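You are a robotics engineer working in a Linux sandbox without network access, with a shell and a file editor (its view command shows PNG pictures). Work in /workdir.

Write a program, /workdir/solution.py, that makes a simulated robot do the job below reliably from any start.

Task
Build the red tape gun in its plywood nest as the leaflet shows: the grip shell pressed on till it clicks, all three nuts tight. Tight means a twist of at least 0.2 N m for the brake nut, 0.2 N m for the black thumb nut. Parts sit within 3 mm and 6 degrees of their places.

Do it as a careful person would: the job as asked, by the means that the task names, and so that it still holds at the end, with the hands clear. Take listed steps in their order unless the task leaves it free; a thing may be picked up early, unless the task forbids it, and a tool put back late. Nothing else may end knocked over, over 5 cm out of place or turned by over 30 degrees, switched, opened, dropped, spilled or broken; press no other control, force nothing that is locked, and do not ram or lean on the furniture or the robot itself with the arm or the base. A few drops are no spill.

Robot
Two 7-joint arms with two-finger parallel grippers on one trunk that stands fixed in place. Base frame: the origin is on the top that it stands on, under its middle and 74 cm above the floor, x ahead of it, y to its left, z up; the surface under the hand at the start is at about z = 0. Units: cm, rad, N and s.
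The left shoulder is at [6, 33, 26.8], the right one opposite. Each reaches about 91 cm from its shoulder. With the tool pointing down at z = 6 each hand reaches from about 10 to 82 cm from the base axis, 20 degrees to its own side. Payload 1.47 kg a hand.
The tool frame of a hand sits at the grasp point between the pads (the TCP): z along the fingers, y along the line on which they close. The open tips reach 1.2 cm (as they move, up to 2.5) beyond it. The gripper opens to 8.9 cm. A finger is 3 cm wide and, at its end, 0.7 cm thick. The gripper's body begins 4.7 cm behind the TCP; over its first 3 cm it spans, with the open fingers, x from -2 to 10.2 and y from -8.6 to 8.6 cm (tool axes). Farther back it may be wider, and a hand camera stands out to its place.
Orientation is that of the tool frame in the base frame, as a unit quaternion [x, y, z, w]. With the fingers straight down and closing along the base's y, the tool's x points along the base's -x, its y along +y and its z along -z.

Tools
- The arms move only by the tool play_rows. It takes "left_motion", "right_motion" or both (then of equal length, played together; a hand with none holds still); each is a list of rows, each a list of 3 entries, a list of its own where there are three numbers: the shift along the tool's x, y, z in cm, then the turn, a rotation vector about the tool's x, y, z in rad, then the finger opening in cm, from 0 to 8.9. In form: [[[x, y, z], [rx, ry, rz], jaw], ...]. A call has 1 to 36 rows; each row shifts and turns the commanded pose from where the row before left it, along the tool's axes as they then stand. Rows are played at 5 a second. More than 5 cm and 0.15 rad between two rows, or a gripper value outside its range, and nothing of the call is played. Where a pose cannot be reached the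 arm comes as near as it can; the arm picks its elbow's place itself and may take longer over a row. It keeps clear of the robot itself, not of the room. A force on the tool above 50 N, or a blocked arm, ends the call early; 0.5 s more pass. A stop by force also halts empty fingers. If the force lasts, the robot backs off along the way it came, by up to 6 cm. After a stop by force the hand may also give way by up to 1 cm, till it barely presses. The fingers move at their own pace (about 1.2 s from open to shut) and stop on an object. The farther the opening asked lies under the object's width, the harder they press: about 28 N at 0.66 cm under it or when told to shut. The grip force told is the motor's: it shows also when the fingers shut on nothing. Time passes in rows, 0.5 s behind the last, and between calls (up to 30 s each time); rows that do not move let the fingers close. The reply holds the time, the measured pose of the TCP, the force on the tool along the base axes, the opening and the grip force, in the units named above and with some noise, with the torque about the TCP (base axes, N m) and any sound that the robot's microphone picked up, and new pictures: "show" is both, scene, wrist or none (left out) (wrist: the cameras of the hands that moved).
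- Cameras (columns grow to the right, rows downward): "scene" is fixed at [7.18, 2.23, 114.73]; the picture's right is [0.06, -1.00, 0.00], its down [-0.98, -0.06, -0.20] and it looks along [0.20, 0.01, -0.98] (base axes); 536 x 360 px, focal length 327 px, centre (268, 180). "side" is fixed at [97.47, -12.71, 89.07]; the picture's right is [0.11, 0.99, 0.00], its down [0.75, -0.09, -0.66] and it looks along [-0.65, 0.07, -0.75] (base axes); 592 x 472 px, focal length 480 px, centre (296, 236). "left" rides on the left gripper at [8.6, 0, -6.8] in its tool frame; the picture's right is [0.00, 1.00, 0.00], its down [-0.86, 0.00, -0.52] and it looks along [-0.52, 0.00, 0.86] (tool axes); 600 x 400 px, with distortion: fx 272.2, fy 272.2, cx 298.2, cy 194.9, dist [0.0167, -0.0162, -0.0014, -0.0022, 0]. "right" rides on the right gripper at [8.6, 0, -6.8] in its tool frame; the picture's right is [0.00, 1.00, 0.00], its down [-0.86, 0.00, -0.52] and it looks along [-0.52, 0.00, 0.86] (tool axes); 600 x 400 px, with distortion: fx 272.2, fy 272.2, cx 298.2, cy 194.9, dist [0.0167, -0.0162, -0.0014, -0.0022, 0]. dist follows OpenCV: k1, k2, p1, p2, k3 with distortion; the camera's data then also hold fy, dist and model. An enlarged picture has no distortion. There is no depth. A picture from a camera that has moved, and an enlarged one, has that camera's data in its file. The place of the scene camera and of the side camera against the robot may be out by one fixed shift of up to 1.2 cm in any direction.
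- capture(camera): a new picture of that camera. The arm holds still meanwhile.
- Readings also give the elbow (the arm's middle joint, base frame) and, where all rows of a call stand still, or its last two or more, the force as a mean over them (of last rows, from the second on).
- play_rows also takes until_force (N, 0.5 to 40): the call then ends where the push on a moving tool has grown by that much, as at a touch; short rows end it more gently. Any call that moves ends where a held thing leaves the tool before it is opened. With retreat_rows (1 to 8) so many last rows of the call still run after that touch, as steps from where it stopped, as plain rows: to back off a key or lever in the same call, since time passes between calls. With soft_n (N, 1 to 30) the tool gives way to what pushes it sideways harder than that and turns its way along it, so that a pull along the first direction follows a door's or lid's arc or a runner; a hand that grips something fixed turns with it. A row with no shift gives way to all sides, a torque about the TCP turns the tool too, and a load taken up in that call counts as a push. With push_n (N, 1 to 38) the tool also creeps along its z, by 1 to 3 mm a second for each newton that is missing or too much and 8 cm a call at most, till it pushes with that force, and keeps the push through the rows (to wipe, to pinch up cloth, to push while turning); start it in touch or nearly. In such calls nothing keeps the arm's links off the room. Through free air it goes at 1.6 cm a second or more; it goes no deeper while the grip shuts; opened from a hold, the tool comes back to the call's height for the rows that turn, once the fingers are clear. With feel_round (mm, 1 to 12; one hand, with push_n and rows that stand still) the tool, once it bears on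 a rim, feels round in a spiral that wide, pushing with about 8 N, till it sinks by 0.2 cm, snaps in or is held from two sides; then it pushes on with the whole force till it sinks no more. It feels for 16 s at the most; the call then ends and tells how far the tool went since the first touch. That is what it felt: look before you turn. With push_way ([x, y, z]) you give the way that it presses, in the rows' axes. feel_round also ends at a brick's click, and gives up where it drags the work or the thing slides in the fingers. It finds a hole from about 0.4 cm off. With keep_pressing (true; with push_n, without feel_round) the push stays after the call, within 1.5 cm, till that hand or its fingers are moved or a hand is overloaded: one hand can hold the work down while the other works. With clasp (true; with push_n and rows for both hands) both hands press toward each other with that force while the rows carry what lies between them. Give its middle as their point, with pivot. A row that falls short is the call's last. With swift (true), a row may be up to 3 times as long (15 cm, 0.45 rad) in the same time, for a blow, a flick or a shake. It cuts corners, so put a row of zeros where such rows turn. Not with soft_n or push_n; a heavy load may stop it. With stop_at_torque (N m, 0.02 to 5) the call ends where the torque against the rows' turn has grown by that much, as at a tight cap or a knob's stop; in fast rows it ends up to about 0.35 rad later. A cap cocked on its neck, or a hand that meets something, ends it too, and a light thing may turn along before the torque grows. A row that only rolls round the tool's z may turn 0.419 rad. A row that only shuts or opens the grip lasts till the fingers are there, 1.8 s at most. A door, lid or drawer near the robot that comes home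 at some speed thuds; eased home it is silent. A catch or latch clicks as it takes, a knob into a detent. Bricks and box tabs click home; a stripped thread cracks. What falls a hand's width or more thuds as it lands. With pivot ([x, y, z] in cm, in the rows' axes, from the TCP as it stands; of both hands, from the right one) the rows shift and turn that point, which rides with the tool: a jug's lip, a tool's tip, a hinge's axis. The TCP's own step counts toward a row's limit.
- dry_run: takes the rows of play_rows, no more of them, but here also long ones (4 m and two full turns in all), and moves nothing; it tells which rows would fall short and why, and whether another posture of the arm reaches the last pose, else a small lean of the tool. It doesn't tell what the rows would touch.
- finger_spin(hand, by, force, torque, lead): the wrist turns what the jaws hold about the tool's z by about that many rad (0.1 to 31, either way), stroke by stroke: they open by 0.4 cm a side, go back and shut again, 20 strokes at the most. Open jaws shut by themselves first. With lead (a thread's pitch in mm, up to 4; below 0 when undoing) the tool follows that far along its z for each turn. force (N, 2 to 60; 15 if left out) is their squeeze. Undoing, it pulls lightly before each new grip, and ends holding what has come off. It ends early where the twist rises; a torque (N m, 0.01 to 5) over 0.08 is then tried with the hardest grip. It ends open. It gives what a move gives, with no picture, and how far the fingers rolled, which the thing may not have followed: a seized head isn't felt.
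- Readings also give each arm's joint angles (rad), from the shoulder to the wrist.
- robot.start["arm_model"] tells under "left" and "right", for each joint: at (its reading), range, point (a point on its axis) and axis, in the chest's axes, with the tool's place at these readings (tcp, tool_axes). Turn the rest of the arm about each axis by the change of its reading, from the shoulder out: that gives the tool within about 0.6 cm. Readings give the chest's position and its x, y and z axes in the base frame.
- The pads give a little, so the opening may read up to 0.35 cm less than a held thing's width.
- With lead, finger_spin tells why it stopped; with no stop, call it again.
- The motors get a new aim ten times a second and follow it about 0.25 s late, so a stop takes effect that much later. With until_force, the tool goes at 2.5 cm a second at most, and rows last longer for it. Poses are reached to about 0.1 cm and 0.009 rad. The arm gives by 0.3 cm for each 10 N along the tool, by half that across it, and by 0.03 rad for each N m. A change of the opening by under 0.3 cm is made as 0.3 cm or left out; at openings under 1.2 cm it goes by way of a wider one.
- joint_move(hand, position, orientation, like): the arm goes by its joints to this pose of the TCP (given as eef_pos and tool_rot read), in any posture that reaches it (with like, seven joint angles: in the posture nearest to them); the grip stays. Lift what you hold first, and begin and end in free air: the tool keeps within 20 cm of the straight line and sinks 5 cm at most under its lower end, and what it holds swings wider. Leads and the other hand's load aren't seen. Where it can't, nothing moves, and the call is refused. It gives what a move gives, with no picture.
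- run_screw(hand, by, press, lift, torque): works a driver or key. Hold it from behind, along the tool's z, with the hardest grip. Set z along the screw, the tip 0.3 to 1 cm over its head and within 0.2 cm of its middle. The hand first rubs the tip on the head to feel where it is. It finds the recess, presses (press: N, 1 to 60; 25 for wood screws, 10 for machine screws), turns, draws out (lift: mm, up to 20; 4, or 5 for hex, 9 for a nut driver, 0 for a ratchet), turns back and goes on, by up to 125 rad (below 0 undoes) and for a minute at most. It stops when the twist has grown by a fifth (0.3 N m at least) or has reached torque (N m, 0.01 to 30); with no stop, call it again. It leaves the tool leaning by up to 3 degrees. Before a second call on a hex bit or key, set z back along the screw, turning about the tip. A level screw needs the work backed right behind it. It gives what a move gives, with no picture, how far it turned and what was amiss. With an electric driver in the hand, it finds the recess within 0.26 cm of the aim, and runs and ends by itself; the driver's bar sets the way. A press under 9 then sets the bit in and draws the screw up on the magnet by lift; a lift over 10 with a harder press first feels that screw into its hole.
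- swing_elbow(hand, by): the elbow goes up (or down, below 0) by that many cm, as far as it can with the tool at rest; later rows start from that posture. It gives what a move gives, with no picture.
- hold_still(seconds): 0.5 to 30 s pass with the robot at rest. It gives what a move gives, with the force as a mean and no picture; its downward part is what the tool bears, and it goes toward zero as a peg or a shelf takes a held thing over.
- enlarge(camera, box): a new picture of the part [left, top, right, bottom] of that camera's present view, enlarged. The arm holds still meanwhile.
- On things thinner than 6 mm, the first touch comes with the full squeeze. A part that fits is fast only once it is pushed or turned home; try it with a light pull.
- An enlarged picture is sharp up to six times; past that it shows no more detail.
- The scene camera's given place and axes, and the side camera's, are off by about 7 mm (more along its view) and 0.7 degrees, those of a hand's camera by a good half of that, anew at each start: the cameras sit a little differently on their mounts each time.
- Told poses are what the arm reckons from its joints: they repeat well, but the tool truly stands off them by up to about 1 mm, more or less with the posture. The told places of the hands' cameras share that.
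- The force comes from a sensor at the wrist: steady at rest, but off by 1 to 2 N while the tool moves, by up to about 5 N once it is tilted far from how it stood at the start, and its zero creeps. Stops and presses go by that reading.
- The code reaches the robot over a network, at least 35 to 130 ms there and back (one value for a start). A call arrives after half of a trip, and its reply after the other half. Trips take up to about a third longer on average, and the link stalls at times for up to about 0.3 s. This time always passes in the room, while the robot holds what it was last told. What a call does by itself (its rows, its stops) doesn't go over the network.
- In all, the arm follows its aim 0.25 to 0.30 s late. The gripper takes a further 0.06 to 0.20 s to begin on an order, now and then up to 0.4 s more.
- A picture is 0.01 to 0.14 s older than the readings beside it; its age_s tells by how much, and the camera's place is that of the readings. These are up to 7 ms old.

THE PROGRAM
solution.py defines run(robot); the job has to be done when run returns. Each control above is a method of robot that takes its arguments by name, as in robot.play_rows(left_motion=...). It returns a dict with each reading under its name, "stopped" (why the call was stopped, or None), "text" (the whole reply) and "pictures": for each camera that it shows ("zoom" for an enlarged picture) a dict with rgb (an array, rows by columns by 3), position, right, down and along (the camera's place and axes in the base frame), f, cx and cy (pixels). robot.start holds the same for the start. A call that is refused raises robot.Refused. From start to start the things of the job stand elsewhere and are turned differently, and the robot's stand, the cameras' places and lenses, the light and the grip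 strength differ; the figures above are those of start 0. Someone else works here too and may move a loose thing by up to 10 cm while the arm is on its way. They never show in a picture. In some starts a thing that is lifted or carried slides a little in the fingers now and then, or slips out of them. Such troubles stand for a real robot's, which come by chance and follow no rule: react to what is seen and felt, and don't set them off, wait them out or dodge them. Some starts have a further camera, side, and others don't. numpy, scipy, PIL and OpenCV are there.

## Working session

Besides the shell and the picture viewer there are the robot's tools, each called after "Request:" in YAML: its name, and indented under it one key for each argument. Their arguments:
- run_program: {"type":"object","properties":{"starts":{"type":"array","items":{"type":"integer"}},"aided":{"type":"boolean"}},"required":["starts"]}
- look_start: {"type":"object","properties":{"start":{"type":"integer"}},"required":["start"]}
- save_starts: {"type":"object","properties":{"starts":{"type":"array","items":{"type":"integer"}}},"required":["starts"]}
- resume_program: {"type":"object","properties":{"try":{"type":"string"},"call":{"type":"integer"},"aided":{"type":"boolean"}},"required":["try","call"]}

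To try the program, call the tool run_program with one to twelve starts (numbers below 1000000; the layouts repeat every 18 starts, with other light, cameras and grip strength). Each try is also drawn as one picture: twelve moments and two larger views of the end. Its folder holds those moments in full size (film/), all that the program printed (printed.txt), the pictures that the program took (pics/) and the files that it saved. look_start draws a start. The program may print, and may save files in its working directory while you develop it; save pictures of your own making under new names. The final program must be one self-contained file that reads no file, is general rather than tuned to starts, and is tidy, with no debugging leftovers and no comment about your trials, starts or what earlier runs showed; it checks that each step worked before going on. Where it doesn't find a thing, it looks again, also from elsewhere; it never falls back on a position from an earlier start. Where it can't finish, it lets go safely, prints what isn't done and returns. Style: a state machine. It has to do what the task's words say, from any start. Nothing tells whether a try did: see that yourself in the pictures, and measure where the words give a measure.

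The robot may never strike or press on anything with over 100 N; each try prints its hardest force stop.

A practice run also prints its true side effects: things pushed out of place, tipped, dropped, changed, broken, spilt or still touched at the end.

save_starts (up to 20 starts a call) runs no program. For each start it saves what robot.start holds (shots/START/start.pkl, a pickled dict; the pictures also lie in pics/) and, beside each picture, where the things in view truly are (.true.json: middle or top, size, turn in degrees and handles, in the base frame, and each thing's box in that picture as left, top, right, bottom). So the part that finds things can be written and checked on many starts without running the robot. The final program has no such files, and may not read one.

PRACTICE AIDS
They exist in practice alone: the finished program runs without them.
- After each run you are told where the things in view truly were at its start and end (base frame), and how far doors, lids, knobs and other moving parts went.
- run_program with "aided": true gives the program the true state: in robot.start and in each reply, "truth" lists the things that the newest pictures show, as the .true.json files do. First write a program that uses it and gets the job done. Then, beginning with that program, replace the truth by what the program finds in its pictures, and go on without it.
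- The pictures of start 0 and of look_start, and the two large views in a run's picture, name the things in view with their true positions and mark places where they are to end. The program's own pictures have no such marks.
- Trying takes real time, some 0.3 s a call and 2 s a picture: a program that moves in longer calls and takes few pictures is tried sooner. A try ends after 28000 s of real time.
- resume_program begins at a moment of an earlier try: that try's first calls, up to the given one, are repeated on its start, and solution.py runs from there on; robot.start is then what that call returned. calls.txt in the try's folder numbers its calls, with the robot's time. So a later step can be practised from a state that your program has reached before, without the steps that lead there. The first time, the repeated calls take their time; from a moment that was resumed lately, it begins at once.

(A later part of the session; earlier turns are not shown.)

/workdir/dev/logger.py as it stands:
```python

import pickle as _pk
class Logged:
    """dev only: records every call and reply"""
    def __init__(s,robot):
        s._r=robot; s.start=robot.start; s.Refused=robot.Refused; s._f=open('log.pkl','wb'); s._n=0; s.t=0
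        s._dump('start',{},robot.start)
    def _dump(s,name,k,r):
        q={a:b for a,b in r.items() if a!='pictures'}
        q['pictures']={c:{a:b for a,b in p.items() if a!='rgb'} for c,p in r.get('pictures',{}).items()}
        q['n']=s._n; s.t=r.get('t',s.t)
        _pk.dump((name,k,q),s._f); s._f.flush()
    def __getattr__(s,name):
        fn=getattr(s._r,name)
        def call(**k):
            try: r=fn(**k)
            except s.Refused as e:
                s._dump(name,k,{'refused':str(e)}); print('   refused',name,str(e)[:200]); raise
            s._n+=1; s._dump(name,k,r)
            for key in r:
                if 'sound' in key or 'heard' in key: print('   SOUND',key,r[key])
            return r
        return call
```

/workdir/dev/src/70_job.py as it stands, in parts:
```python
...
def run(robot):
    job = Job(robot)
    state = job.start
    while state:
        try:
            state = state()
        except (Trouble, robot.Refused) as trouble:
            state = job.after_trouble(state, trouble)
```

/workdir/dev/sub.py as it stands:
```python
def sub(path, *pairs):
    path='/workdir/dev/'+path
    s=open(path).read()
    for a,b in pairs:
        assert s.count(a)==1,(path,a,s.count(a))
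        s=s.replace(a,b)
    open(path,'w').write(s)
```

```bash
cd /workdir; cat dev/src/50_bench.py dev/src/60_finder.py
```

```text
# ---------------------------------------------------------------- the bench: known things, and moves among them

CRUISE_HEIGHT, HIGH_HEIGHT, CARRY_CLEARANCE = 18.0, 36.0, SPINDLE_TOP + 1.5
FOREARM_RADIUS, FOOT_RADIUS = 5.5, 6.4
RESTS = ((44.0, 1.2, HIGH_HEIGHT), (44.0, 0.9, HIGH_HEIGHT), (36.0, 0.6, HIGH_HEIGHT), (46.0, 1.2, 22.0))


def robot_stand():
    """The camera pole and the feet of the arms."""
    pole = Kind("pole", Shape(1.0).block(ring((0, 0), 5.3), 0.0, 6.0).block(ring((0, 0), 2.3, 8), 6.0, 60.0))
    foot = Kind("arm foot", Shape(1.0).block(ring((0, 0), FOOT_RADIUS), 0.0, 30.0))
    return [Thing(pole, pose()), Thing(foot, shift(6.0, 33.0)), Thing(foot, shift(6.0, -33.0))]


class Bench:
    def __init__(self, robot):
        self.robot, self.arms = robot, [Arm(robot, hand) for hand in ("left", "right")]
        self.stand = robot_stand()
        self.things, self.zones = list(self.stand), []
        self.working, self.rounds = None, 0

    @property
    def obstacles(self):
        return self.things + self.zones

    @contextlib.contextmanager
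    def without(self, thing):
        """Leave a thing out of account for a while."""
        self.things.remove(thing)
        try:
            yield
        finally:
            self.things.append(thing)

    def clearance(self, mover, skip=()):
        """No more than the least gap between a thing and the others."""
        least, back = math.inf, inverse(mover.where)
        for thing in self.obstacles:
            apart = np.linalg.norm(thing.centre - mover.centre) - thing.kind.radius - mover.kind.radius
            if thing not in skip and apart < 2.0:
                relative, own, other = back @ thing.where, mover.kind.shape, thing.kind.shape
                least = min(least, own.gap(place(relative, other.skin)).min(),
                            other.gap(place(inverse(relative), own.corners)).min())
        return least

    def room(self, arm, tool, opening, skip=()):
        """The least gap between the things and the hand or the forearm, with the tool at this pose."""
        inward = unit(np.r_[arm.shoulder - tool[:2, 3], 0.0])
        wrist = place(tool, (0.0, 0.0, -WRIST_SPAN))
        joints = np.array([place(tool, (0.0, 0.0, -19.0))] + [wrist + span * inward for span in (0, 7, 14)])
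        forearm = min((thing.kind.shape.gap(place(inverse(thing.where), joints)).min()
                       for thing in self.obstacles if thing not in self.stand), default=math.inf)
        hand = Thing(gripper(round(opening, 1)), tool)
        return min(forearm - FOREARM_RADIUS, hand.corners[:, 2].min(), self.clearance(hand, (arm.load, *skip)))

    def is_free(self, arm, waypoints):
        for tool in in_steps(waypoints, 3.0, 0.3):
            if self.room(arm, tool, arm.jaw) < 1.0:
                return False
            if arm.load and self.clearance(Thing(arm.load.kind, tool @ arm.hold), (arm.load,)) < 0.8:
                return False
        return True

    def route(self, arm, target, then=()):
        """Waypoints to target that keep clear of everything and from where the poses then are in reach."""
        ways = [(CRUISE_HEIGHT, None), (CRUISE_HEIGHT, 30.0), (CRUISE_HEIGHT, 42.0), (HIGH_HEIGHT, None)]
        if arm.load:
            ways.insert(0, (CARRY_CLEARANCE + arm.tool[2, 3] - arm.load.corners[:, 2].min(), None))
        for height, inside in ways:
            waypoints = arm.arc(target, height, inside)
            if self.is_free(arm, waypoints[:-1]) and arm.reaches(waypoints + list(then)):
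                return waypoints
        return None

    def travel(self, arm, target, then=()):
        """Go to target if there is a way, and from there to the poses then."""
        self.call_on(arm)
        if arm.is_flipped and not arm.load:
            with contextlib.suppress(Trouble, self.robot.Refused):
                self.park(arm)
        waypoints = self.route(arm, target, then) or self.step_out(arm) and self.route(arm, target, then)
        if not waypoints:
            return False
        arm.ways_back = [*arm.ways_back[-3:], waypoints[-2::-1]]
        stopped = arm.follow(waypoints, step=3.0 if arm.load else 4.5)
        if stopped and "out of reach" not in stopped:
            raise Trouble(f"the {arm.hand} arm was stopped on its way: {stopped}")
        if stopped:
            self.step_out(arm)
        return not stopped

    def park(self, arm):
        """Take an arm high up and out to its own side, if need be by first going back the way it came."""
        for radius, bearing, height in RESTS:
            bearing *= arm.side
            position = arm.shoulder + radius * np.array([math.cos(bearing), math.sin(bearing)])
            rest = pointing_down((*position, height), bearing - 1.6 * arm.side)
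            waypoints = self.route(arm, rest)
            if waypoints and not arm.follow(waypoints, step=4.5):
                arm.ways_back = []
                if arm.is_flipped:
                    arm.unflip(shift(z=HIGH_HEIGHT - height) @ rest)
                return arm.raise_elbow()
        if not arm.ways_back:
            raise Trouble(f"the {arm.hand} arm found no way to its rest")
        arm.follow([shift(z=max(0.0, CRUISE_HEIGHT - tool[2, 3])) @ tool for tool in arm.ways_back.pop()])
        return self.park(arm)

    def step_out(self, arm):
        """Take a hand that is close to one of the shoulders away from it, on the level; gives whether it moved."""
        for foot in self.stand[1:]:
            away = (arm.tool[:3, 3] - foot.centre) * [1, 1, 0]
            tool = shift(*(6.0 * unit(away))) @ arm.tool
            if np.linalg.norm(away) < 23.0 and self.is_free(arm, [arm.tool, tool]):
                return not arm.follow([tool], step=1.5)
        return False

    def call_on(self, arm):
        """Make room for an arm to work."""
        if self.working is not arm:
            self.park(next(other for other in self.arms if other is not arm))
            self.working = arm

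    def by_nearness(self, *points):
        """The arms, the one first that has the points in easier reach."""
        def effort(arm):
            radii = [np.linalg.norm(point[:2] - arm.shoulder) for point in points]
            return max(max(radius - 45.0, 2 * (30.0 - radius)) for radius in radii) - 6.0 * (arm is self.working)
        return sorted(self.arms, key=effort)

    def view(self, arm, points):
        """A view of the points from where the arm is."""
        hand = Thing(gripper(round(arm.width, 1), with_camera=False), arm.tool)
        return View(arm.picture(points), arm.tool @ arm.mount, hand, self.things)

    def look(self, arm, points, height, toward, best_slant=0.38, earlier=()):
        """A view of the points from about the heading toward, with the TCP height above them, or None.

        It is from another side than the earlier views.
        """
        middle, options = points.mean(0), []
        marks = np.vstack([points, middle]) + 2.5 * UP
        others = [thing for thing in self.things if thing.kind.radius > 12.0 and thing.kind is not FRAME]
        for slant, aside in itertools.product((0.38, 0.52, 0.66), np.arange(-6, 6) * FULL_TURN / 12):
            way = np.array([math.cos(toward + aside), math.sin(toward + aside), 0.0])
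            offset = (height - arm.mount[2, 3]) * math.tan(slant) - arm.mount[0, 3]
            tool = pointing_down(middle + height * UP + offset * way, toward + aside)
            radius, bearing, _, wind = arm.polar(tool)
            eye = place(tool, arm.mount[:3, 3])
            is_new = all(unit(eye - middle) @ unit(view.camera[:3, 3] - middle) < math.cos(0.35) for view in earlier)
            is_crowded = np.linalg.norm(tool[:2, 3] - arm.shoulder * [1, -1]) < 20.0
            if 14.0 < radius < 76.0 and abs(bearing) < 2.1 and abs(wind) < 2.9 and is_new and not is_crowded:
                hidden = 1.0 - in_sight(marks, eye, others).mean()
                stretch = max(0.0, 24.0 - radius, radius - 66.0) / 5
                options.append((abs(aside) + 3 * abs(slant - best_slant) + 3 * hidden + stretch, tool))
        options = (tool for _, tool in sorted(options, key=lambda option: option[0])
                   if self.room(arm, tool, arm.jaw) > 1.5)
        for tool in itertools.islice(options, 5):
            if self.travel(arm, tool):
                return self.view(arm, points)
        return None

    def look_with_either(self, points, height, toward, best_slant=0.38, earlier=()):
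        for arm in self.by_nearness(points.mean(0)):
            view = self.look(arm, points, height, toward, best_slant, earlier)
            if view:
                return [view]
        return []

    def look_around(self, points, height, best_slant=0.38):
        """Views of the points from up to three sides, which change from one time to the next."""
        views = []
        for toward in np.array([math.pi, 1.0, -1.0]) + 0.5 * (self.rounds % 3 - 1):
            views += self.look_with_either(points, height, toward, best_slant, views)
        self.rounds += 1
        return views

    def free_spots(self, arms, area, radius, near):
        """Spots on the table: first those with ample room for this radius, the handiest for all these arms first."""
        xs, ys = (np.arange(low, high, 3.0) for low, high in zip(*area))
        spots = np.array([(x, y, 0.5) for x in xs for y in ys])
        gaps = np.min([thing.kind.shape.gap(place(inverse(thing.where), spots)) for thing in self.obstacles], axis=0)
        costs = np.max([np.abs(np.linalg.norm(spots[:, :2] - arm.shoulder, axis=1) - 42.0) for arm in arms], axis=0)
        costs += 0.3 * np.linalg.norm(spots - near, axis=1) - 2.0 * np.minimum(gaps, radius + 7.0)
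        costs += 8.0 * np.maximum(0.0, radius + 2.0 - gaps)
        return [spots[index] * [1, 1, 0] for index in np.argsort(costs) if gaps[index] > 3.0]


# ---------------------------------------------------------------- finding things on the bench

IN_POCKET = (0.1, 0.1, 0.02, 0.002, 0.002, 0.008)
SLID_IN_POCKET = (0.3, 0.3, 0.02, 0.002, 0.002, 0.03)
BEYOND_DOUBT, SURE, PASSABLE, LIKELY = 0.66, 0.55, 0.4, 0.22
DECKS = {BOARD: BOARD_TOP, NEST: NEST_TOP, PLATE: 0.3}
SEARCH_ORDER = (PLATE, ROLL, HUB, WIPER, PAD, BRAKE_NUT, WASHER, *THUMB_NUTS, SHELL, *SLEEVES, ROLLER, GUIDE, SPRING)
STRAY = 9.0


def patch(centre, half_x, half_y):
    return at_height(rectangle(-half_x, half_x, -half_y, half_y) + centre[:2], 0.0)


def is_within(point, area, margin):
    low, high = area
    return np.all((point[:2] > np.subtract(low, margin)) & (point[:2] < np.add(high, margin)))


def is_sure(kind, score):
    return score > min(SURE, 1.2 * kind.clarity)


def is_steady(thing):
    """Whether a thing could lie about so on a flat top: tilting it further does not lower its middle."""
    ups = [unit(at_height(ring((0, 0), slope), 1.0)) for slope in (0.0, 0.1, 0.2, 0.35)]
    *near, far = (((thing.centre - thing.corners) @ up.T).max(0).min() for up in ups)
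    return min(near) < far + 0.02 * thing.kind.radius


def showing(views, point):
    return [view for view in views if view.contains(view.project(point), 10)]


class Finder:
    def __init__(self, bench):
        self.bench = bench
        self.frame = self.nest = self.board = self.leaflet = None
        self.loose, self.rounds = [], 0

    @property
    def area(self):
        """Two corners of the part of the table that belongs to this job."""
        middle = self.frame.centre[1]
        return (-6.0, middle - SIDEWAYS), (70.0, middle + SIDEWAYS)

    def add(self, kind, where):
        self.bench.things.append(Thing(kind, where))
        return self.bench.things[-1]

    def find_frame(self, attempt):
        for middle, toward in ((10.0, math.pi), (-25.0, math.pi), (45.0, math.pi), (10.0, 0.0)):
            views = self.bench.look_with_either(patch(np.array([32.0, middle]), 18.0, 42.0), 42.0,
                                                toward + 0.6 * attempt)
            trials = []
            for seed in seeds_for(FRAME, views, ((0.0, -80.0), (70.0, 80.0)), 5):
                _, where = best_pose(FRAME, shift(-5.5, -1.5), views, seed, 4.0, 0.5)
                trials.append(fit(FRAME, where, views, (1, 1, 0.02, 0.002, 0.002, 0.05), (0.5, 0.3, 0.2, 0.12)))
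            where, score = max(trials, key=lambda trial: trial[1], default=(None, 0.0))
            if score > 0.38:
                self.frame, self.nest = self.add(FRAME, where), self.add(NEST, where)
                self.bench.zones.append(Thing(NEXT_BENCH, shift(*self.frame.centre[:2])))
                return
        raise Trouble("the red frame was not found")

    def follow_frame(self, views):
        """Keep up with the frame as it slides in its pocket."""
        last = shift(*self.frame.where[:2, 3]) @ turn(z=heading(self.frame.where))
        where, score = max(fit(FRAME, last, views, IN_POCKET, (0.12, 0.07, 0.04)),
                           fit(FRAME, last, views, SLID_IN_POCKET, (0.25, 0.18, 0.12, 0.07, 0.04)),
                           key=lambda trial: trial[1])
        if score < 0.14:
            raise Trouble("the frame does not show where it was")
        if score > 0.2:
            self.frame.where = where

    def calibrate(self, arm, attempt):
        """Learn from the frame how the camera really sits on the hand."""
        stations = ((math.pi, 24.0, 0.38), (math.pi / 2, 26.0, 0.66), (0.0, 17.0, 0.38), (-math.pi / 2, 26.0, 0.66),
                    (math.pi, 13.0, 0.52))
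        looks = (self.bench.look(arm, self.frame.corners, height, toward + 0.6 * attempt, slant)
                 for toward, height, slant in stations)
        views = list(filter(None, looks))
        if len(views) < 3:
            raise Trouble(f"the {arm.hand} camera got too few views of the frame")
        mount, where, score = calibrate(views, self.frame.where, arm.mount)
        if score < 0.4:
            raise Trouble(f"the {arm.hand} camera's views of the frame do not agree")
        arm.mount, arm.calibrated = mount, True
        self.frame.where = self.nest.where = shift(*where[:2, 3]) @ turn(z=heading(where))

    def survey(self):
        """Views of the whole area, each spot from two sides; every further round takes other sides."""
        cells = []
        for across, (ahead, toward) in itertools.product((-32.0, 0.0, 32.0), ((8, 0.0), (32, math.pi), (56, math.pi))):
            centre = np.array([ahead, self.frame.centre[1] + across])
            outward = math.copysign(1.0, across + 1.0)
            second = {8: -outward, 32: 0.0, 56: 2.0 * outward}[ahead]
            arm = self.bench.by_nearness(np.maximum(centre, (20.0, -math.inf)))[0]
            cells += [(arm is not self.bench.working, arm, centre, side + 1.3 * self.rounds)
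                      for side in (toward, second)]
        self.rounds += 1
        views = []
        for _, first, centre, toward in sorted(cells, key=lambda cell: cell[0]):
            arms = sorted(self.bench.arms, key=lambda arm: arm is not first)
            tries = (self.bench.look(arm, patch(centre, 13.0, 17.0), 32.0, toward) for arm in arms)
            views += itertools.islice(filter(None, tries), 1)
        return views

    def find_fixtures(self, views):
        """The leaflet and the peg board, which the arms have to keep clear of."""
        trials, rest = [], LEAFLET.resting(ON_SIDE)
        for across in (-12.0, 0.0, 12.0):
            seed = place(self.frame.where, (30.0, 6.8 + across, 0.0))
            yaws = heading(self.frame.where) + np.arange(-0.3, 0.31, 0.04)
            _, where = best_pose(LEAFLET, rest, views, seed, 8.0, 0.7, yaws)
            trials.append(fit(LEAFLET, where, views, (1, 1, 0.05, 0.01, 0.01, 0.05), (0.8, 0.5, 0.3, 0.2, 0.1)))
        leaflet, leaflet_score = max(trials, key=lambda trial: trial[1])
        if leaflet_score < 0.4:
            raise Trouble("the leaflet was not found")
        self.leaflet = self.add(LEAFLET, leaflet)
        trials = []
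        for seed in seeds_for(BOARD, views, self.area, 4):
            near = [view for view in views if view.contains(view.project(seed), -50)]
            _, where = best_pose(BOARD, BOARD.resting(), near, seed, 7.0, 0.7)
            trials += [fit(BOARD, where @ turn(z=angle), near, STANDING, (0.6, 0.4, 0.2, 0.1, 0.07))
                       for angle in (0.0, math.pi)]
        board, board_score = max(trials, key=lambda trial: trial[1], default=(None, 0.0))
        if board_score < 0.4:
            self.bench.things.remove(self.leaflet)
            raise Trouble("the peg board was not found")
        self.board = self.add(BOARD, board)

    def floors_at(self, kind, seed):
        """The heights at which a kind can stand near seed: on the table, on something flat or on what it comes on."""
        floors = {0.0, kind.perch}
        for thing in self.bench.things:
            top = thing.where[2, 3] + DECKS.get(thing.kind, math.inf)
            if top < SPINDLE_TOP and thing.kind.shape.gap(place(inverse(thing.where), [seed + top * UP]))[0] < 2.0:
                floors.add(round(top, 1))
        return sorted(floors)

    def is_possible(self, kind, where):
        """Whether a thing could rest so: in the area, not sunk into anything, and not up in the air."""
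        thing = Thing(kind, where)
        points = place(where, kind.shape.inside)
        gaps = [other.kind.shape.gap(place(inverse(other.where), points)) for other in self.bench.things]
        is_sunk = np.mean(np.min([*gaps, points[:, 2]], axis=0) < -0.15) > 0.15
        is_borne = min(thing.corners[:, 2].min(), self.bench.clearance(thing, (self.leaflet,))) < 0.7
        is_near = is_within(thing.centre, self.area, STRAY) and thing.centre[0] > self.area[0][0]
        return is_near and not is_sunk and (is_borne or abs(where[2, 3] - kind.perch) < 0.2)

    def plausible(self, kind, fits, views):
        """Those of the fits that could be right, the best first; one view alone counts for less."""
        return [(score * (1.0 if len(views) > 1 else 0.75), where) for score, where in best_first(fits)
                if score > 0.0 and self.is_possible(kind, where)
                and (kind.colour.is_faint and score > BEYOND_DOUBT or has_its_colour(kind, where, views))]

    def standing(self, kind, views, seed):
        near = showing(views, seed + UP)
        fits = upright_fits(kind, near, seed, self.floors_at(kind, seed), 1.0 + 0.6 * kind.radius)
        return self.plausible(kind, fits, near)

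    def tumbled(self, kind, views, centre, reach):
        near = showing(views, centre)
        return self.plausible(kind, tumbled_fits(kind, near, centre, reach), near)

    def confirm(self, kind, middle):
        """The score and the pose of a thing near middle, after a close look from several sides."""
        points = middle + np.vstack([np.eye(3), -np.eye(3)]) * (kind.radius + 1.5)
        return self.identify(kind, middle, self.bench.look_around(points, 15.0, 0.52))

    def identify(self, kind, middle, views):
        """The best fit of a kind in any attitude; an upright one is preferred, one that leans on nothing is not."""
        trials = self.standing(kind, views, middle * [1, 1, 0])
        for score, where in self.tumbled(kind, views, middle, [1.0 + 0.5 * kind.radius] * 3):
            thing = Thing(kind, shift(z=max(0.0, -Thing(kind, where).corners[:, 2].min())) @ where)
            could_stay = is_steady(thing) or self.bench.clearance(thing) < 0.5
            trials.append((score * (0.92 if could_stay else 0.7), thing.where))
        return max(trials, key=lambda trial: trial[0], default=(0.0, None))

    def cluttered_places(self):
        """Boxes (middle, reach) where a fallen part does not stand out: among the pins, and at the leaflet's foot."""
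        pins = itertools.product((1.0, 9.5), (-3.0, 5.5), (3.2, 7.2))
        boxes = [(place(self.frame.where, spot), (4.5, 4.5, 2.0)) for spot in pins]
        return boxes + [(place(self.leaflet.where, (-0.8, 2.0, along)), (2.2, 4.5, 2.0)) for along in range(-18, 19, 9)]

    def candidates(self, kind, views, area, is_disturbed):
        """Scores and poses of what might be a thing of the kind: upright, then anyhow, then anything that shows."""
        pedestals = itertools.product((-8.3, 8.3), (-5.9, 5.9)) if kind in (PAD, WASHER) else ()
        seeds, trials = seeds_for(kind, views, area, 14), []
        for spot in [place(self.board.where, (x, y, 0.0)) for x, y in pedestals] + seeds:
            trials += self.standing(kind, views, spot)[:1]
            if trials and trials[-1][0] > SURE:
                yield trials.pop()
        half = 1.5 + 0.7 * kind.radius
        boxes = [(seed + 2.2 * UP, (half, half, 2.0)) for seed in seeds[:8 if is_disturbed else 4]]
        if is_disturbed:
            boxes[2:2] = [box for box in self.cluttered_places() if is_within(box[0], area, 4.5)]
        for centre, reach in boxes:
            trials += self.tumbled(kind, views, centre, reach)[:1]
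            if trials and trials[-1][0] > SURE:
                yield trials.pop()
        yield from (trial for trial in best_first(trials)[:5] if trial[0] > LIKELY)
        yield from ((0.0, shift(*seed) @ kind.resting()) for seed in seeds[:2])

    def search(self, kind, views, area, is_disturbed=False):
        """The score and the pose (or None) of one more part of a kind; what is doubtful gets a close look."""
        checked, best = [], (max(PASSABLE, 0.78 * kind.clarity), None)
        for score, where in self.candidates(kind, views, area, is_disturbed):
            middle = place(where, kind.middle)
            if score > SURE and lean(where) < 0.05 and not is_disturbed:
                return score, where
            while all(np.linalg.norm(middle - other) > 1.5 for other in checked):
                checked.append(middle)
                score, where = self.confirm(kind, middle)
                if is_sure(kind, score):
                    return score, where
                if score > best[0]:
                    best, middle = (score, where), place(where, kind.middle)
        return best

    def missing(self):
        """The kinds of the parts that have not been found yet."""
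        known = [thing.kind for thing in self.bench.things]
        return [kind for kind in SEARCH_ORDER if kind not in known]

    def add_part(self, kind, where):
        self.loose.append(self.add(kind, where))
        if kind is PLATE and where[2, 3] > 0.5:
            self.add(PLATE_REST, shift(z=-PLATE.perch) @ where)
        return self.loose[-1]

    def take_stock(self):
        """Survey the area for the fixtures and for all parts that are still missing."""
        views = self.survey()
        if not self.board:
            self.find_fixtures(views)
        for kind in self.missing():
            _, where = self.search(kind, views, self.area)
            if where is not None:
                self.add_part(kind, where)

    def find_again(self, part):
        """Find a part that is not where it was: round about there, or else anywhere; false if it does not show."""
        with self.bench.without(part):
            views = self.bench.look_around(patch(part.centre, 14.0, 14.0), 26.0)
            trials = [self.search(part.kind, views, (part.centre[:2] - 15.0, part.centre[:2] + 15.0), True)]
            if not is_sure(part.kind, trials[0][0]):
                trials.append(self.search(part.kind, self.survey(), self.area, True))
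        _, where = best_first(trials)[0]
        if where is not None:
            part.where = where
        return where is not None
```

```bash
cd /workdir; cat dev/mains/dev.py; cat dev/build.py; cat dev/brief.sh
```

```text
import pickle, time, io, base64, os, traceback
np.set_printoptions(suppress=True,linewidth=200,precision=3)
SLEEVE,SLEEVE2=SLEEVES; THUMB_NUT,THUMB_NUT2=THUMB_NUTS
G=globals()
class P(pickle.Pickler):
    def persistent_id(s,o):
        if isinstance(o,Logged): return ('robot',)
        if isinstance(o,type) and G.get(o.__name__) is o and o.__module__==Job.__module__: return ('g',o.__name__)
        if isinstance(o,Kind):
            for k,v in G.items():
                if v is o: return ('g',k)
        if isinstance(o,np.ndarray) and o.ndim==3 and o.dtype==np.uint8: return ('z',o.shape)
class U(pickle.Unpickler):
    def persistent_load(s,p): return s.robot if p[0]=='robot' else G[p[1]] if p[0]=='g' else np.zeros(p[1],np.uint8)
NOW={'state':'','n':0,'view':0}
_vi=View.__init__
def _v(self,picture,*a):
    _vi(self,picture,*a); self.raw=picture; self.no=NOW['view']; NOW['view']+=1
    with open('views.pkl','ab') as f:
        pickle.dump(dict(no=self.no,state=NOW['n'],f=picture['f'],cx=picture['cx'],cy=picture['cy'],camera=self.camera,tool=self.hand.where,
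                     width=NOW.get('width',8.9)),f)
View.__init__=_v
_bv=Bench.view
def bv(s,arm,pts): NOW['width']=arm.width; return _bv(s,arm,pts)
Bench.view=bv
_fit=fit
def fit(kind,where,views,spread,blurs=(0.2,0.1,0.05,0.03),axes=None):
    w,sc=_fit(kind,where,views,spread,blurs,axes)
    if spread is ON_PIN: NOW.setdefault('pin',[]).append((sc,w,views))
    elif NOW['state'] not in QUIET:
        R=np.eye(3) if axes is None else axes[:3,:3]
        d=R.T@(place(w,kind.middle)-place(where,kind.middle)); r=R.T@where[:3,:3]@rotation_between(where,w)
        print(f'   fit {kind.name} v{views[0].no} s={sc:.2f} d={d.round(2)} r={r.round(3)}')
        overlay(kind,w,views[0])
    return w,sc
def overlay(kind,w,v):
        im=np.clip(255*(v.raw['rgb']/255.)**0.7,0,255).astype(np.uint8)[:,:,::-1].copy() if not hasattr(v,'im') else v.im
        for u,vv in v.visible_edges(kind.shape,w)[1]: cv2.circle(im,(int(round(u*16)),int(round(vv*16))),10,(0,255,0) if kind is not FRAME else (255,255,0),-1,cv2.LINE_AA,4)
        cv2.putText(im,f"v{v.no} {NOW['state']}",(3,14),0,.5,(0,255,255),1); v.im=im; cv2.imwrite(f'fit_{v.no:03d}.jpg',im)
_sp=Job.sight_placed
def sp(j):
    NOW['pin']=[]; r=_sp(j); P=NOW.pop('pin'); w=j.part.where
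    if P and P[-1][2]:
        overlay(j.part.kind,w,P[-1][2][0]); overlay(j.part.kind,w,P[-1][2][-1])
        print(f"   fit {j.part.kind.name} v{P[-1][2][0].no} s={max([p[0] for p in P if p[1] is w]+[0]):.2f} d={(w-j.seat)[:3,3].round(2)} r=[{lean(w):.3f}] all:",' '.join(f'{p[0]:.2f}@{p[1][2,3]-j.seat[2,3]:.1f}' for p in sorted(P,key=lambda p:-p[0])[:6]))
    return r
Job.sight_placed=sp
_ap=Job.approach
def approach(j):
    r=_ap(j)
    if r==j.locate: p=j.pick; print(f'   pick {j.arm.hand} w={p.grip.width:.2f} tilt={p.tilt:.2f} aside={p.aside:.2f} overlap={p.overlap:.2f} tcp={p.tool[:3,3].round(1)} -> {j.after_grasp.__name__}')
    return r
Job.approach=approach
_fh=Arm.feel_for_hole
def fh(s,w):
    a=s.tool[:3,3].copy(); _fh(s,w); print('   FEEL moved',(s.tool[:3,3]-a).round(2),'in tool axes',((s.tool[:3,3]-a)@s.tool[:3,:3]).round(2),s._stop)
Arm.feel_for_hole=fh
_rd=Arm.read
def rd(s,reply):
    s._stop=(reply.get('stopped') or '')[:110]; _rd(s,reply)
    if 'fingers rolled' in reply: print('   spin',reply['fingers rolled'],s.tool[:3,3].round(2),s._stop)
    elif NOW['state']=='snap' and s.force[2]>4: print('   press',s.tool[2,3],s.force)
    return reply
Arm.read=rd
QUIET=('find_frame','calibrate','take_stock','seek')
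_follow=Arm.follow
def follow(s,wp,step=4.0,**o):
    r=_follow(s,wp,step,**o)
    if NOW['state'] in ('engage','lower','set_down','nudge') or r:
        print(f'   mv {s.hand[0]} to z={wp[-1][2,3]:.2f} err={(s.tool[:3,3]-wp[-1][:3,3]).round(2)} rot={(wp[-1][:3,:3]@rotation_between(wp[-1],s.tool)).round(3)} F={s.force} w={s.width} {"TOUCH" if r and "as much as was asked" in r else r or ""}')
    return r
Arm.follow=follow
_search=Finder.search
def search(s,kind,*a):
    t=time.process_time(); sc,p=_search(s,kind,*a); print('   search',kind.name,None if p is None else (place(p,kind.middle).round(1),round(lean(p),2)),round(time.process_time()-t),round(sc,2)); return sc,p
Finder.search=search
_conf=Finder.confirm
def conf(s,kind,w):
    t=time.process_time(); r=_conf(s,kind,w); print('   confirm',kind.name,w.round(1),round(r[0],2),r[1] is not None and (place(r[1],kind.middle).round(1),r[1][2,:3].round(2)),f"v{NOW['view']-1} {time.process_time()-t:.0f}s"); return r
Finder.confirm=conf
_cal=calibrate
def calibrate(views,frame,mount):
    m,w,sc=_cal(views,frame,mount); print('   calib',len(views),(inverse(CAMERA_MOUNT)@m)[:3,3].round(2),rotation_between(CAMERA_MOUNT,m).round(3),w[:3,3].round(2),round(heading(w),4),round(sc,2)); return m,w,sc
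def run(robot):
    import sys
    out=sys.stdout; sys.stdout=open('out.txt','w')
    try: run2(robot)
    except Exception: traceback.print_exc(file=sys.stdout); print('CRASH')
    sys.stdout.close(); sys.stdout=out
    print(''.join([l[:160].rstrip()+'\n' for l in open('out.txt') if l.startswith(('TROUBLE','CRASH','The tape','Not done','In doubt','SKIP'))][-10:]),'last:',NOW['state'],NOW['n'])
def run2(robot):
    robot=Logged(robot)
    if RESUME:
        u=U(io.BytesIO(base64.b64decode(RESUME))); u.robot=robot; job,name,robot._n=u.load(); state=getattr(job,name)
        r=robot.hold_still(seconds=0.5)
        PATCH(job)
        for a in job.bench.arms: a.read(r)
    else:
        job=Job(robot); state=job.start; PATCH(job)
    while state:
        name=state.__name__; NOW['state']=name; NOW['n']=robot._n
        with open(f'st_{robot._n:04d}_{name}.pkl','wb') as f: P(f).dump((job,name,robot._n))
        print(f'[{robot._n} t={robot.t} cpu={time.process_time():.0f}] {name} {job.step.kind.name if job.done<len(STEPS) else ""}',flush=True)
        if STOP(job,name): break
        try: state=state()
        except (Trouble,robot.Refused) as e:
            print('TROUBLE',job.step.kind.name if job.done<len(STEPS) else '',name,str(e)[:110])
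            if not RECOVER: break
            state=job.after_trouble(state,e)
"""build.py -> final; build.py dev [resume=PATH.pkl] [stop=EXPR] [patch=CODE] [recover=0]"""
import sys,glob,os,base64
src=''.join(open(f).read() for f in sorted(glob.glob('/workdir/dev/src/*.py')))
if len(sys.argv)>1:
    o=dict(a.split('=',1) for a in sys.argv[2:])
    res=base64.b64encode(open(glob.glob(o['resume'])[0],'rb').read()).decode() if 'resume' in o else ''
    src+=f"\nRESUME={res!r}\nRECOVER={o.get('recover','1')}\nSTOP=lambda job,name: {o.get('stop','False')}\ndef PATCH(job): {o.get('patch','pass')}\n"
    if 'extra' in o: src+=open(o['extra']).read()
    src+=open('/workdir/dev/logger.py').read()+'\n'+open(f'/workdir/dev/mains/{sys.argv[1]}.py').read()
compile(src,'solution.py','exec')
open('/workdir/solution.py','w').write(src); print(len(src.splitlines()),'lines')
#!/bin/bash
# brief.sh RUN : compact story of a run
awk '/^\[[0-9]+ t=/{n=$1; sub(/\[/,"",n)} /^DROP|^TROUBLE|^SKIP|SEEK|   pick|next_part|CRASH/{print n": "$0}' $1/out.txt | sed 's/array//g; s/the held thing left the tool/LEFT/; s/arm was stopped on its way//; s/  */ /g' | cut -c1-${2:-170}
```

```bash
cd /workdir; cp -r dev/src dev/src_032; cd dev; python - <<'E'
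from sub import sub
sub('src/70_job.py',("except (Trouble, robot.Refused) as trouble:\n            state","except (Trouble, robot.Refused, ValueError) as trouble:\n            state"))
sub('mains/dev.py',("except (Trouble,robot.Refused) as e:\n","except (Trouble,robot.Refused,ValueError) as e:\n            if isinstance(e,ValueError): traceback.print_exc(file=__import__('sys').stdout)\n"))
E
cd ..; grep -n "class Trouble" -A3 dev/src/*.py; python dev/build.py dev "stop=name==\"give_up\""; df -h /workdir | tail -1; du -sh runs
```

```text
dev/src/40_arm.py:13:class Trouble(Exception):
dev/src/40_arm.py-14-    """Something did not go as planned; the text says what."""
dev/src/40_arm.py-15-
dev/src/40_arm.py-16-
2507 lines
/dev/vda        252G  6.5G   75G   8% /
5.0G	runs
```

Request:
run_program:
  starts: [47,53,38,40]
  aided: false

```text
start 47: the program ran to its end; ended at 1679 s after 760 calls; force stops 0; side effects: none; picture: runs/033_start47/film.png
truly, at the start (base frame, cm): brake pad middle [28.7, 35.6, 2.0], turned -90.0 degrees; tape hub middle [20.9, -14.8, 2.0], turned -102.0 degrees; blue tape roll middle [27.6, -39.1, 2.4], turned -74.0 degrees; brass washer middle [28.7, 23.8, 2.0], turned -90.0 degrees; tape guide middle [48.0, 34.1, 3.5], turned -17.0 degrees; tape wiper middle [13.5, 7.8, 2.5], turned -50.0 degrees; rubber roller middle [22.5, 38.3, 2.5], turned -92.0 degrees; spacer sleeve middle [45.7, 44.1, 2.6], turned 108.0 degrees; spacer sleeve middle [33.1, 45.1, 2.6], turned 80.0 degrees; side plate middle [39.9, -23.1, 1.4], turned -122.0 degrees; brake nut middle [18.4, -3.5, 0.8], turned 4.0 degrees; black thumb nut middle [38.9, -38.3, 0.8], turned 15.0 degrees; black thumb nut middle [24.1, -29.0, 0.8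], turned 0.0 degrees; grip shell middle [52.8, -39.6, 0.9], turned -25.0 degrees; tape gun leaflet middle [60.5, 8.0, 13.3], turned -90.0 degrees; peg board middle [37.0, 29.6, 1.2], turned -90.0 degrees
truly, at the end (base frame, cm): brake pad middle [31.6, -2.7, 1.4], turned -150.0 degrees; tape hub middle [31.5, -2.6, 3.6], turned -87.0 degrees; blue tape roll middle [31.6, -2.7, 4.2], turned -74.0 degrees; brake spring middle [31.5, -2.7, 6.2], turned 52.0 degrees; brass washer middle [31.6, -2.6, 7.0], turned -120.0 degrees; tape guide middle [41.2, 0.7, 3.7], turned -90.0 degrees; tape wiper middle [43.2, -6.6, 3.9], turned -90.0 degrees; rubber roller middle [40.8, -1.4, 3.7], turned -105.0 degrees; spacer sleeve middle [37.8, 3.6, 3.8], turned 64.0 degrees; spacer sleeve middle [39.8, -6.2, 3.8], turned -69.0 degrees; side plate middle [40.4, -1.3, 6.5], turned -89.0 degrees; brake nut middle [31.5, -2.7, 7.9], turned -36.0 degrees; black thumb nut middle [39.8, -6.2, 7.4], turned 52.0 degrees; black thumb nut middle [37.9, 3.5, 7.5], turned -11.0 degrees; grip shell middle [32.6, 9.8, 3.6], turned 90.0 degrees; brown bulb tray middle [34.0, -80.5, 4.0], turned -90.0 degrees
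The tape gun is built.
 last: report 760

start 53: the program ran to its end; ended at 2409 s after 1081 calls; force stops 0; side effects: none; picture: runs/033_start53/film.png
truly, at the start (base frame, cm): brake pad middle [27.5, 38.0, 2.0], turned -90.0 degrees; tape hub middle [31.9, -29.2, 2.0], turned -12.0 degrees; blue tape roll middle [16.7, 7.0, 2.4], turned 111.0 degrees; brake spring middle [20.8, 32.7, 0.6], turned 168.0 degrees; brass washer middle [27.5, 26.2, 2.0], turned -90.0 degrees; tape guide middle [26.6, 44.9, 2.5], turned -40.0 degrees; tape wiper middle [48.2, 18.1, 2.5], turned -99.0 degrees; rubber roller middle [48.6, 47.3, 2.5], turned -89.0 degrees; spacer sleeve middle [21.3, 43.8, 2.6], turned 26.0 degrees; spacer sleeve middle [39.6, 29.3, 3.6], turned 74.0 degrees; side plate middle [48.5, -22.9, 1.4], turned -126.0 degrees; brake nut middle [31.2, -21.0, 0.8], turned -90.0 degrees; black thumb nut middle [19.3, -25.5, 0.8], turned -42.0 degrees; black thumb nut middle [52.6, -35.0, 0.8], turned 159.0 degrees; grip shell middle [33.7, -40.8, 0.9], turned -156.0 degrees; tape gun leaflet middle [61.4, 8.0, 13.3], turned -90.0 degrees
truly, at the end (base frame, cm): brake pad middle [31.5, -2.7, 1.4], turned -167.0 degrees; tape hub middle [31.4, -2.7, 3.6], turned 17.0 degrees; blue tape roll middle [31.5, -2.8, 4.2], turned 83.0 degrees; brake spring middle [31.4, -2.7, 6.2], turned -134.0 degrees; brass washer middle [31.5, -2.6, 7.0], turned -123.0 degrees; tape guide middle [41.2, 0.6, 3.7], turned -90.0 degrees; tape wiper middle [43.1, -6.8, 3.9], turned -90.0 degrees; rubber roller middle [40.7, -1.6, 3.7], turned 90.0 degrees; spacer sleeve middle [39.6, -6.3, 3.8], turned 157.0 degrees; spacer sleeve middle [37.9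, 3.5, 3.8], turned 43.0 degrees; side plate middle [40.4, -1.4, 6.5], turned -91.0 degrees; brake nut middle [31.4, -2.7, 7.9], turned -100.0 degrees; black thumb nut middle [39.6, -6.3, 7.4], turned -69.0 degrees; black thumb nut middle [37.9, 3.5, 7.5], turned -175.0 degrees; grip shell middle [32.8, 9.8, 3.6], turned -91.0 degrees; brown bulb tray middle [34.0, -80.5, 4.0], turned -90.0 degrees
TROUBLE spacer sleeve carry the left arm was stopped on its way: stopped in row 14 (left hand): the held thing left the tool; the commande
The tape gun is built.
 last: report 1081

start 38: the program ran to its end; ended at 2131 s after 946 calls; force stops 0; side effects: none; picture: runs/033_start38/film.png
truly, at the start (base frame, cm): brake pad middle [28.7, 36.9, 2.0], turned -91.0 degrees; tape hub middle [24.0, -20.4, 2.0], turned -94.0 degrees; blue tape roll middle [22.6, -35.1, 2.4], turned -84.0 degrees; brake spring middle [37.2, 30.1, 1.6], turned 155.0 degrees; brass washer middle [28.4, 25.1, 2.0], turned -91.0 degrees; tape guide middle [48.9, 44.9, 2.5], turned -17.0 degrees; tape wiper middle [36.4, 21.4, 3.5], turned 169.0 degrees; rubber roller middle [21.3, 17.5, 2.5], turned -70.0 degrees; spacer sleeve middle [31.6, 26.6, 3.6], turned 12.0 degrees; spacer sleeve middle [16.1, 21.8, 2.6], turned -119.0 degrees; side plate middle [40.6, -22.9, 1.4], turned -67.0 degrees; brake nut middle [58.6, -20.0, 0.8], turned -5.0 degrees; black thumb nut middle [58.9, -25.3, 0.8], turned 21.0 degrees; black thumb nut middle [23.8, -11.8, 0.8], turned -27.0 degrees; grip shell middle [38.2, -40.8, 0.9], turned 10.0 degrees; tape gun leaflet middle [60.2, 11.6, 13.3], turned -90.0 degrees
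truly, at the end (base frame, cm): brake pad middle [31.5, -2.7, 1.4], turned -167.0 degrees; tape hub middle [31.5, -2.7, 3.6], turned -81.0 degrees; blue tape roll middle [31.4, -2.7, 4.2], turned 66.0 degrees; brake spring middle [31.5, -2.8, 6.2], turned 118.0 degrees; brass washer middle [31.5, -2.7, 7.0], turned -145.0 degrees; tape guide middle [41.3, 0.6, 3.7], turned -90.0 degrees; tape wiper middle [43.2, -6.8, 3.9], turned -90.0 degrees; rubber roller middle [40.7, -1.5, 3.7], turned -72.0 degrees; spacer sleeve middle [39.7, -6.4, 3.8], turned -93.0 degrees; spacer sleeve middle [37.9, 3.4, 3.8], turned -26.0 degrees; side plate middle [40.4, -1.5, 6.5], turned -90.0 degrees; brake nut middle [31.5, -2.7, 7.9], turned 6.0 degrees; black thumb nut middle [39.7, -6.4, 7.4], turned 22.0 degrees; black thumb nut middle [38.0, 3.4, 7.5], turned -26.0 degrees; grip shell middle [32.8, 9.7, 3.6], turned -90.0 degrees; brown bulb tray middle [34.0, -80.5, 4.0], turned -90.0 degrees
TROUBLE grip shell carry the right arm was stopped on its way: stopped in row 1 (right hand): the held thing left the tool; the command
The tape gun is built.
 last: report 946

start 40: the program ran to its end; ended at 1963 s after 803 calls; force stops 0; side effects: none; picture: runs/033_start40/film.png
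truly, at the start (base frame, cm): brake pad middle [27.5, 38.0, 2.0], turned -90.0 degrees; tape hub middle [18.2, 11.4, 2.0], turned 42.0 degrees; blue tape roll middle [21.0, -10.1, 2.4], turned -86.0 degrees; brake spring middle [18.9, 23.3, 0.6], turned 153.0 degrees; brass washer middle [27.5, 26.2, 2.0], turned -90.0 degrees; tape guide middle [16.7, 45.1, 2.5], turned 70.0 degrees; tape wiper middle [33.3, 30.8, 3.5], turned -19.0 degrees; rubber roller middle [30.3, 19.4, 2.5], turned -25.0 degrees; spacer sleeve middle [41.5, 32.2, 3.6], turned -13.0 degrees; spacer sleeve middle [49.6, 19.9, 2.6], turned 53.0 degrees; side plate middle [43.9, -24.5, 1.4], turned -92.0 degrees; brake nut middle [36.5, -15.2, 0.8], turned -145.0 degrees; black thumb nut middle [57.1, -25.0, 0.8], turned -102.0 degrees; black thumb nut middle [25.0, -30.3, 0.8], turned -75.0 degrees; grip shell middle [36.6, -38.4, 0.9], turned 70.0 degrees; peg board middle [35.7, 32.0, 1.2], turned -90.0 degrees
truly, at the end (base frame, cm): brake pad middle [31.4, -2.7, 1.4], turned -166.0 degrees; tape hub middle [31.4, -2.7, 3.6], turned 11.0 degrees; blue tape roll middle [31.5, -2.7, 4.2], turned -87.0 degrees; brake spring middle [31.4, -2.8, 6.2], turned 165.0 degrees; brass washer middle [31.4, -2.6, 7.0], turned -122.0 degrees; tape guide middle [41.1, 0.6, 3.7], turned -90.0 degrees; tape wiper middle [43.1, -6.8, 3.9], turned -90.0 degrees; rubber roller middle [40.7, -1.6, 3.7], turned -42.0 degrees; spacer sleeve middle [39.6, -6.3, 3.8], turned 0.0 degrees; spacer sleeve middle [37.9, 3.5, 3.8], turned 67.0 degrees; side plate middle [40.4, -1.4, 6.5], turned -91.0 degrees; brake nut middle [31.4, -2.7, 7.9], turned -174.0 degrees; black thumb nut middle [37.9, 3.5, 7.5],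 turned -86.0 degrees; black thumb nut middle [39.6, -6.4, 7.4], turned -55.0 degrees; grip shell middle [32.8, 9.8, 3.6], turned 89.0 degrees; brown bulb tray middle [34.0, -80.5, 4.0], turned -90.0 degrees
TROUBLE black thumb nut grasp the right arm was stopped on its way: right hand out of reach, approached as far as the arm can: row 1 (row 1:
The tape gun is built.
 last: report 803
```

```bash
cd /workdir; ls runs | tail -4; for s in 47 53 38 40; do echo == $s; grep -E "^TROUBLE|spin .*(rose|no stop)|FEEL|doubt" runs/033_start$s/out.txt | cut -c1-170; done; ls runs/033_start47 | grep -v -E "^(st_|fit_)"
```

```text
033_start38
033_start40
033_start47
033_start53
== 47
   spin 2.321 [37.91  3.5   9.69] the twist at the wrist rose to the torque asked for
   spin 1.501 [37.83  3.6   9.77] the twist at the wrist rose to the torque asked for
   spin 3.595 [39.68 -6.41  9.8 ] the twist at the wrist rose to the torque asked for
   spin 0.489 [39.64 -6.33  9.76] the twist at the wrist rose to the torque asked for
   spin 3.595 [31.42 -2.76 10.25] the twist at the wrist rose to the torque asked for
   spin 0.489 [31.41 -2.79 10.3 ] the twist at the wrist rose to the torque asked for
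== 53
TROUBLE spacer sleeve carry the left arm was stopped on its way: stopped in row 14 (left hand): the held thing left the tool; the commande
   spin 3.578 [37.95  3.41  9.78] the twist at the wrist rose to the torque asked for
   spin 0.489 [37.96  3.42  9.76] the twist at the wrist rose to the torque asked for
   FEEL moved [-0.09  0.11 -0.55] in tool axes [-0.14  0.02  0.55] stopped in row 2 (left hand): it sank and bears again, or is held from two sides; the commanded pose is
   spin 3.176 [39.75 -6.26  9.78] the twist at the wrist rose to the torque asked for
   spin 0.489 [39.61 -6.26  9.74] the twist at the wrist rose to the torque asked for
   FEEL moved [ 0.07 -0.02 -4.47] in tool axes [ 0.02 -0.03  4.47] stopped in row 2 (left hand): it sank and bears again, or is held from two sides; the commanded pose is
   FEEL moved [ 0.23  0.02 -7.29] in tool axes [0.19 0.17 7.29] 
   FEEL moved [-0.02  0.02 -1.1 ] in tool axes [-0.   -0.03  1.1 ] 
   FEEL moved [ 0.18  0.12 -2.13] in tool axes [0.2  0.1  2.13] stopped in row 2 (right hand): it sank and bears again, or is held from two sides; the commanded pose is n
   spin 3.578 [31.52 -2.69 10.24] the twist at the wrist rose to the torque asked for
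== 38
TROUBLE grip shell carry the right arm was stopped on its way: stopped in row 1 (right hand): the held thing left the tool; the command
   spin 3.176 [37.96  3.56  9.7 ] the twist at the wrist rose to the torque asked for
   spin 2.286 [39.51 -6.34  9.77] the twist at the wrist rose to the torque asked for
   spin 0.489 [39.55 -6.27  9.82] the twist at the wrist rose to the torque asked for
   FEEL moved [-0.03 -0.05 -0.91] in tool axes [-0.04  0.05  0.91] 
   spin 3.56 [31.39 -2.67 10.29] the twist at the wrist rose to the torque asked for
== 40
   FEEL moved [-0.24  0.17 -6.67] in tool axes [-0.24 -0.17  6.67] 
   FEEL moved [-0.08 -0.14 -0.54] in tool axes [-0.16 -0.    0.54] stopped in row 2 (right hand): it sank and bears again, or is held from two sides; the commanded pose i
   spin 3.578 [37.86  3.45  9.71] the twist at the wrist rose to the torque asked for
TROUBLE black thumb nut grasp the right arm was stopped on its way: right hand out of reach, approached as far as the arm can: row 1 (row 1:
   spin 3.578 [39.58 -6.32  9.69] the twist at the wrist rose to the torque asked for
   spin 0.489 [39.57 -6.38  9.79] the twist at the wrist rose to the torque asked for
   spin 3.578 [31.39 -2.8  10.43] the twist at the wrist rose to the torque asked for
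calls.txt
film
film.png
log.pkl
out.txt
pics
printed.txt
solution.py
views.pkl
```

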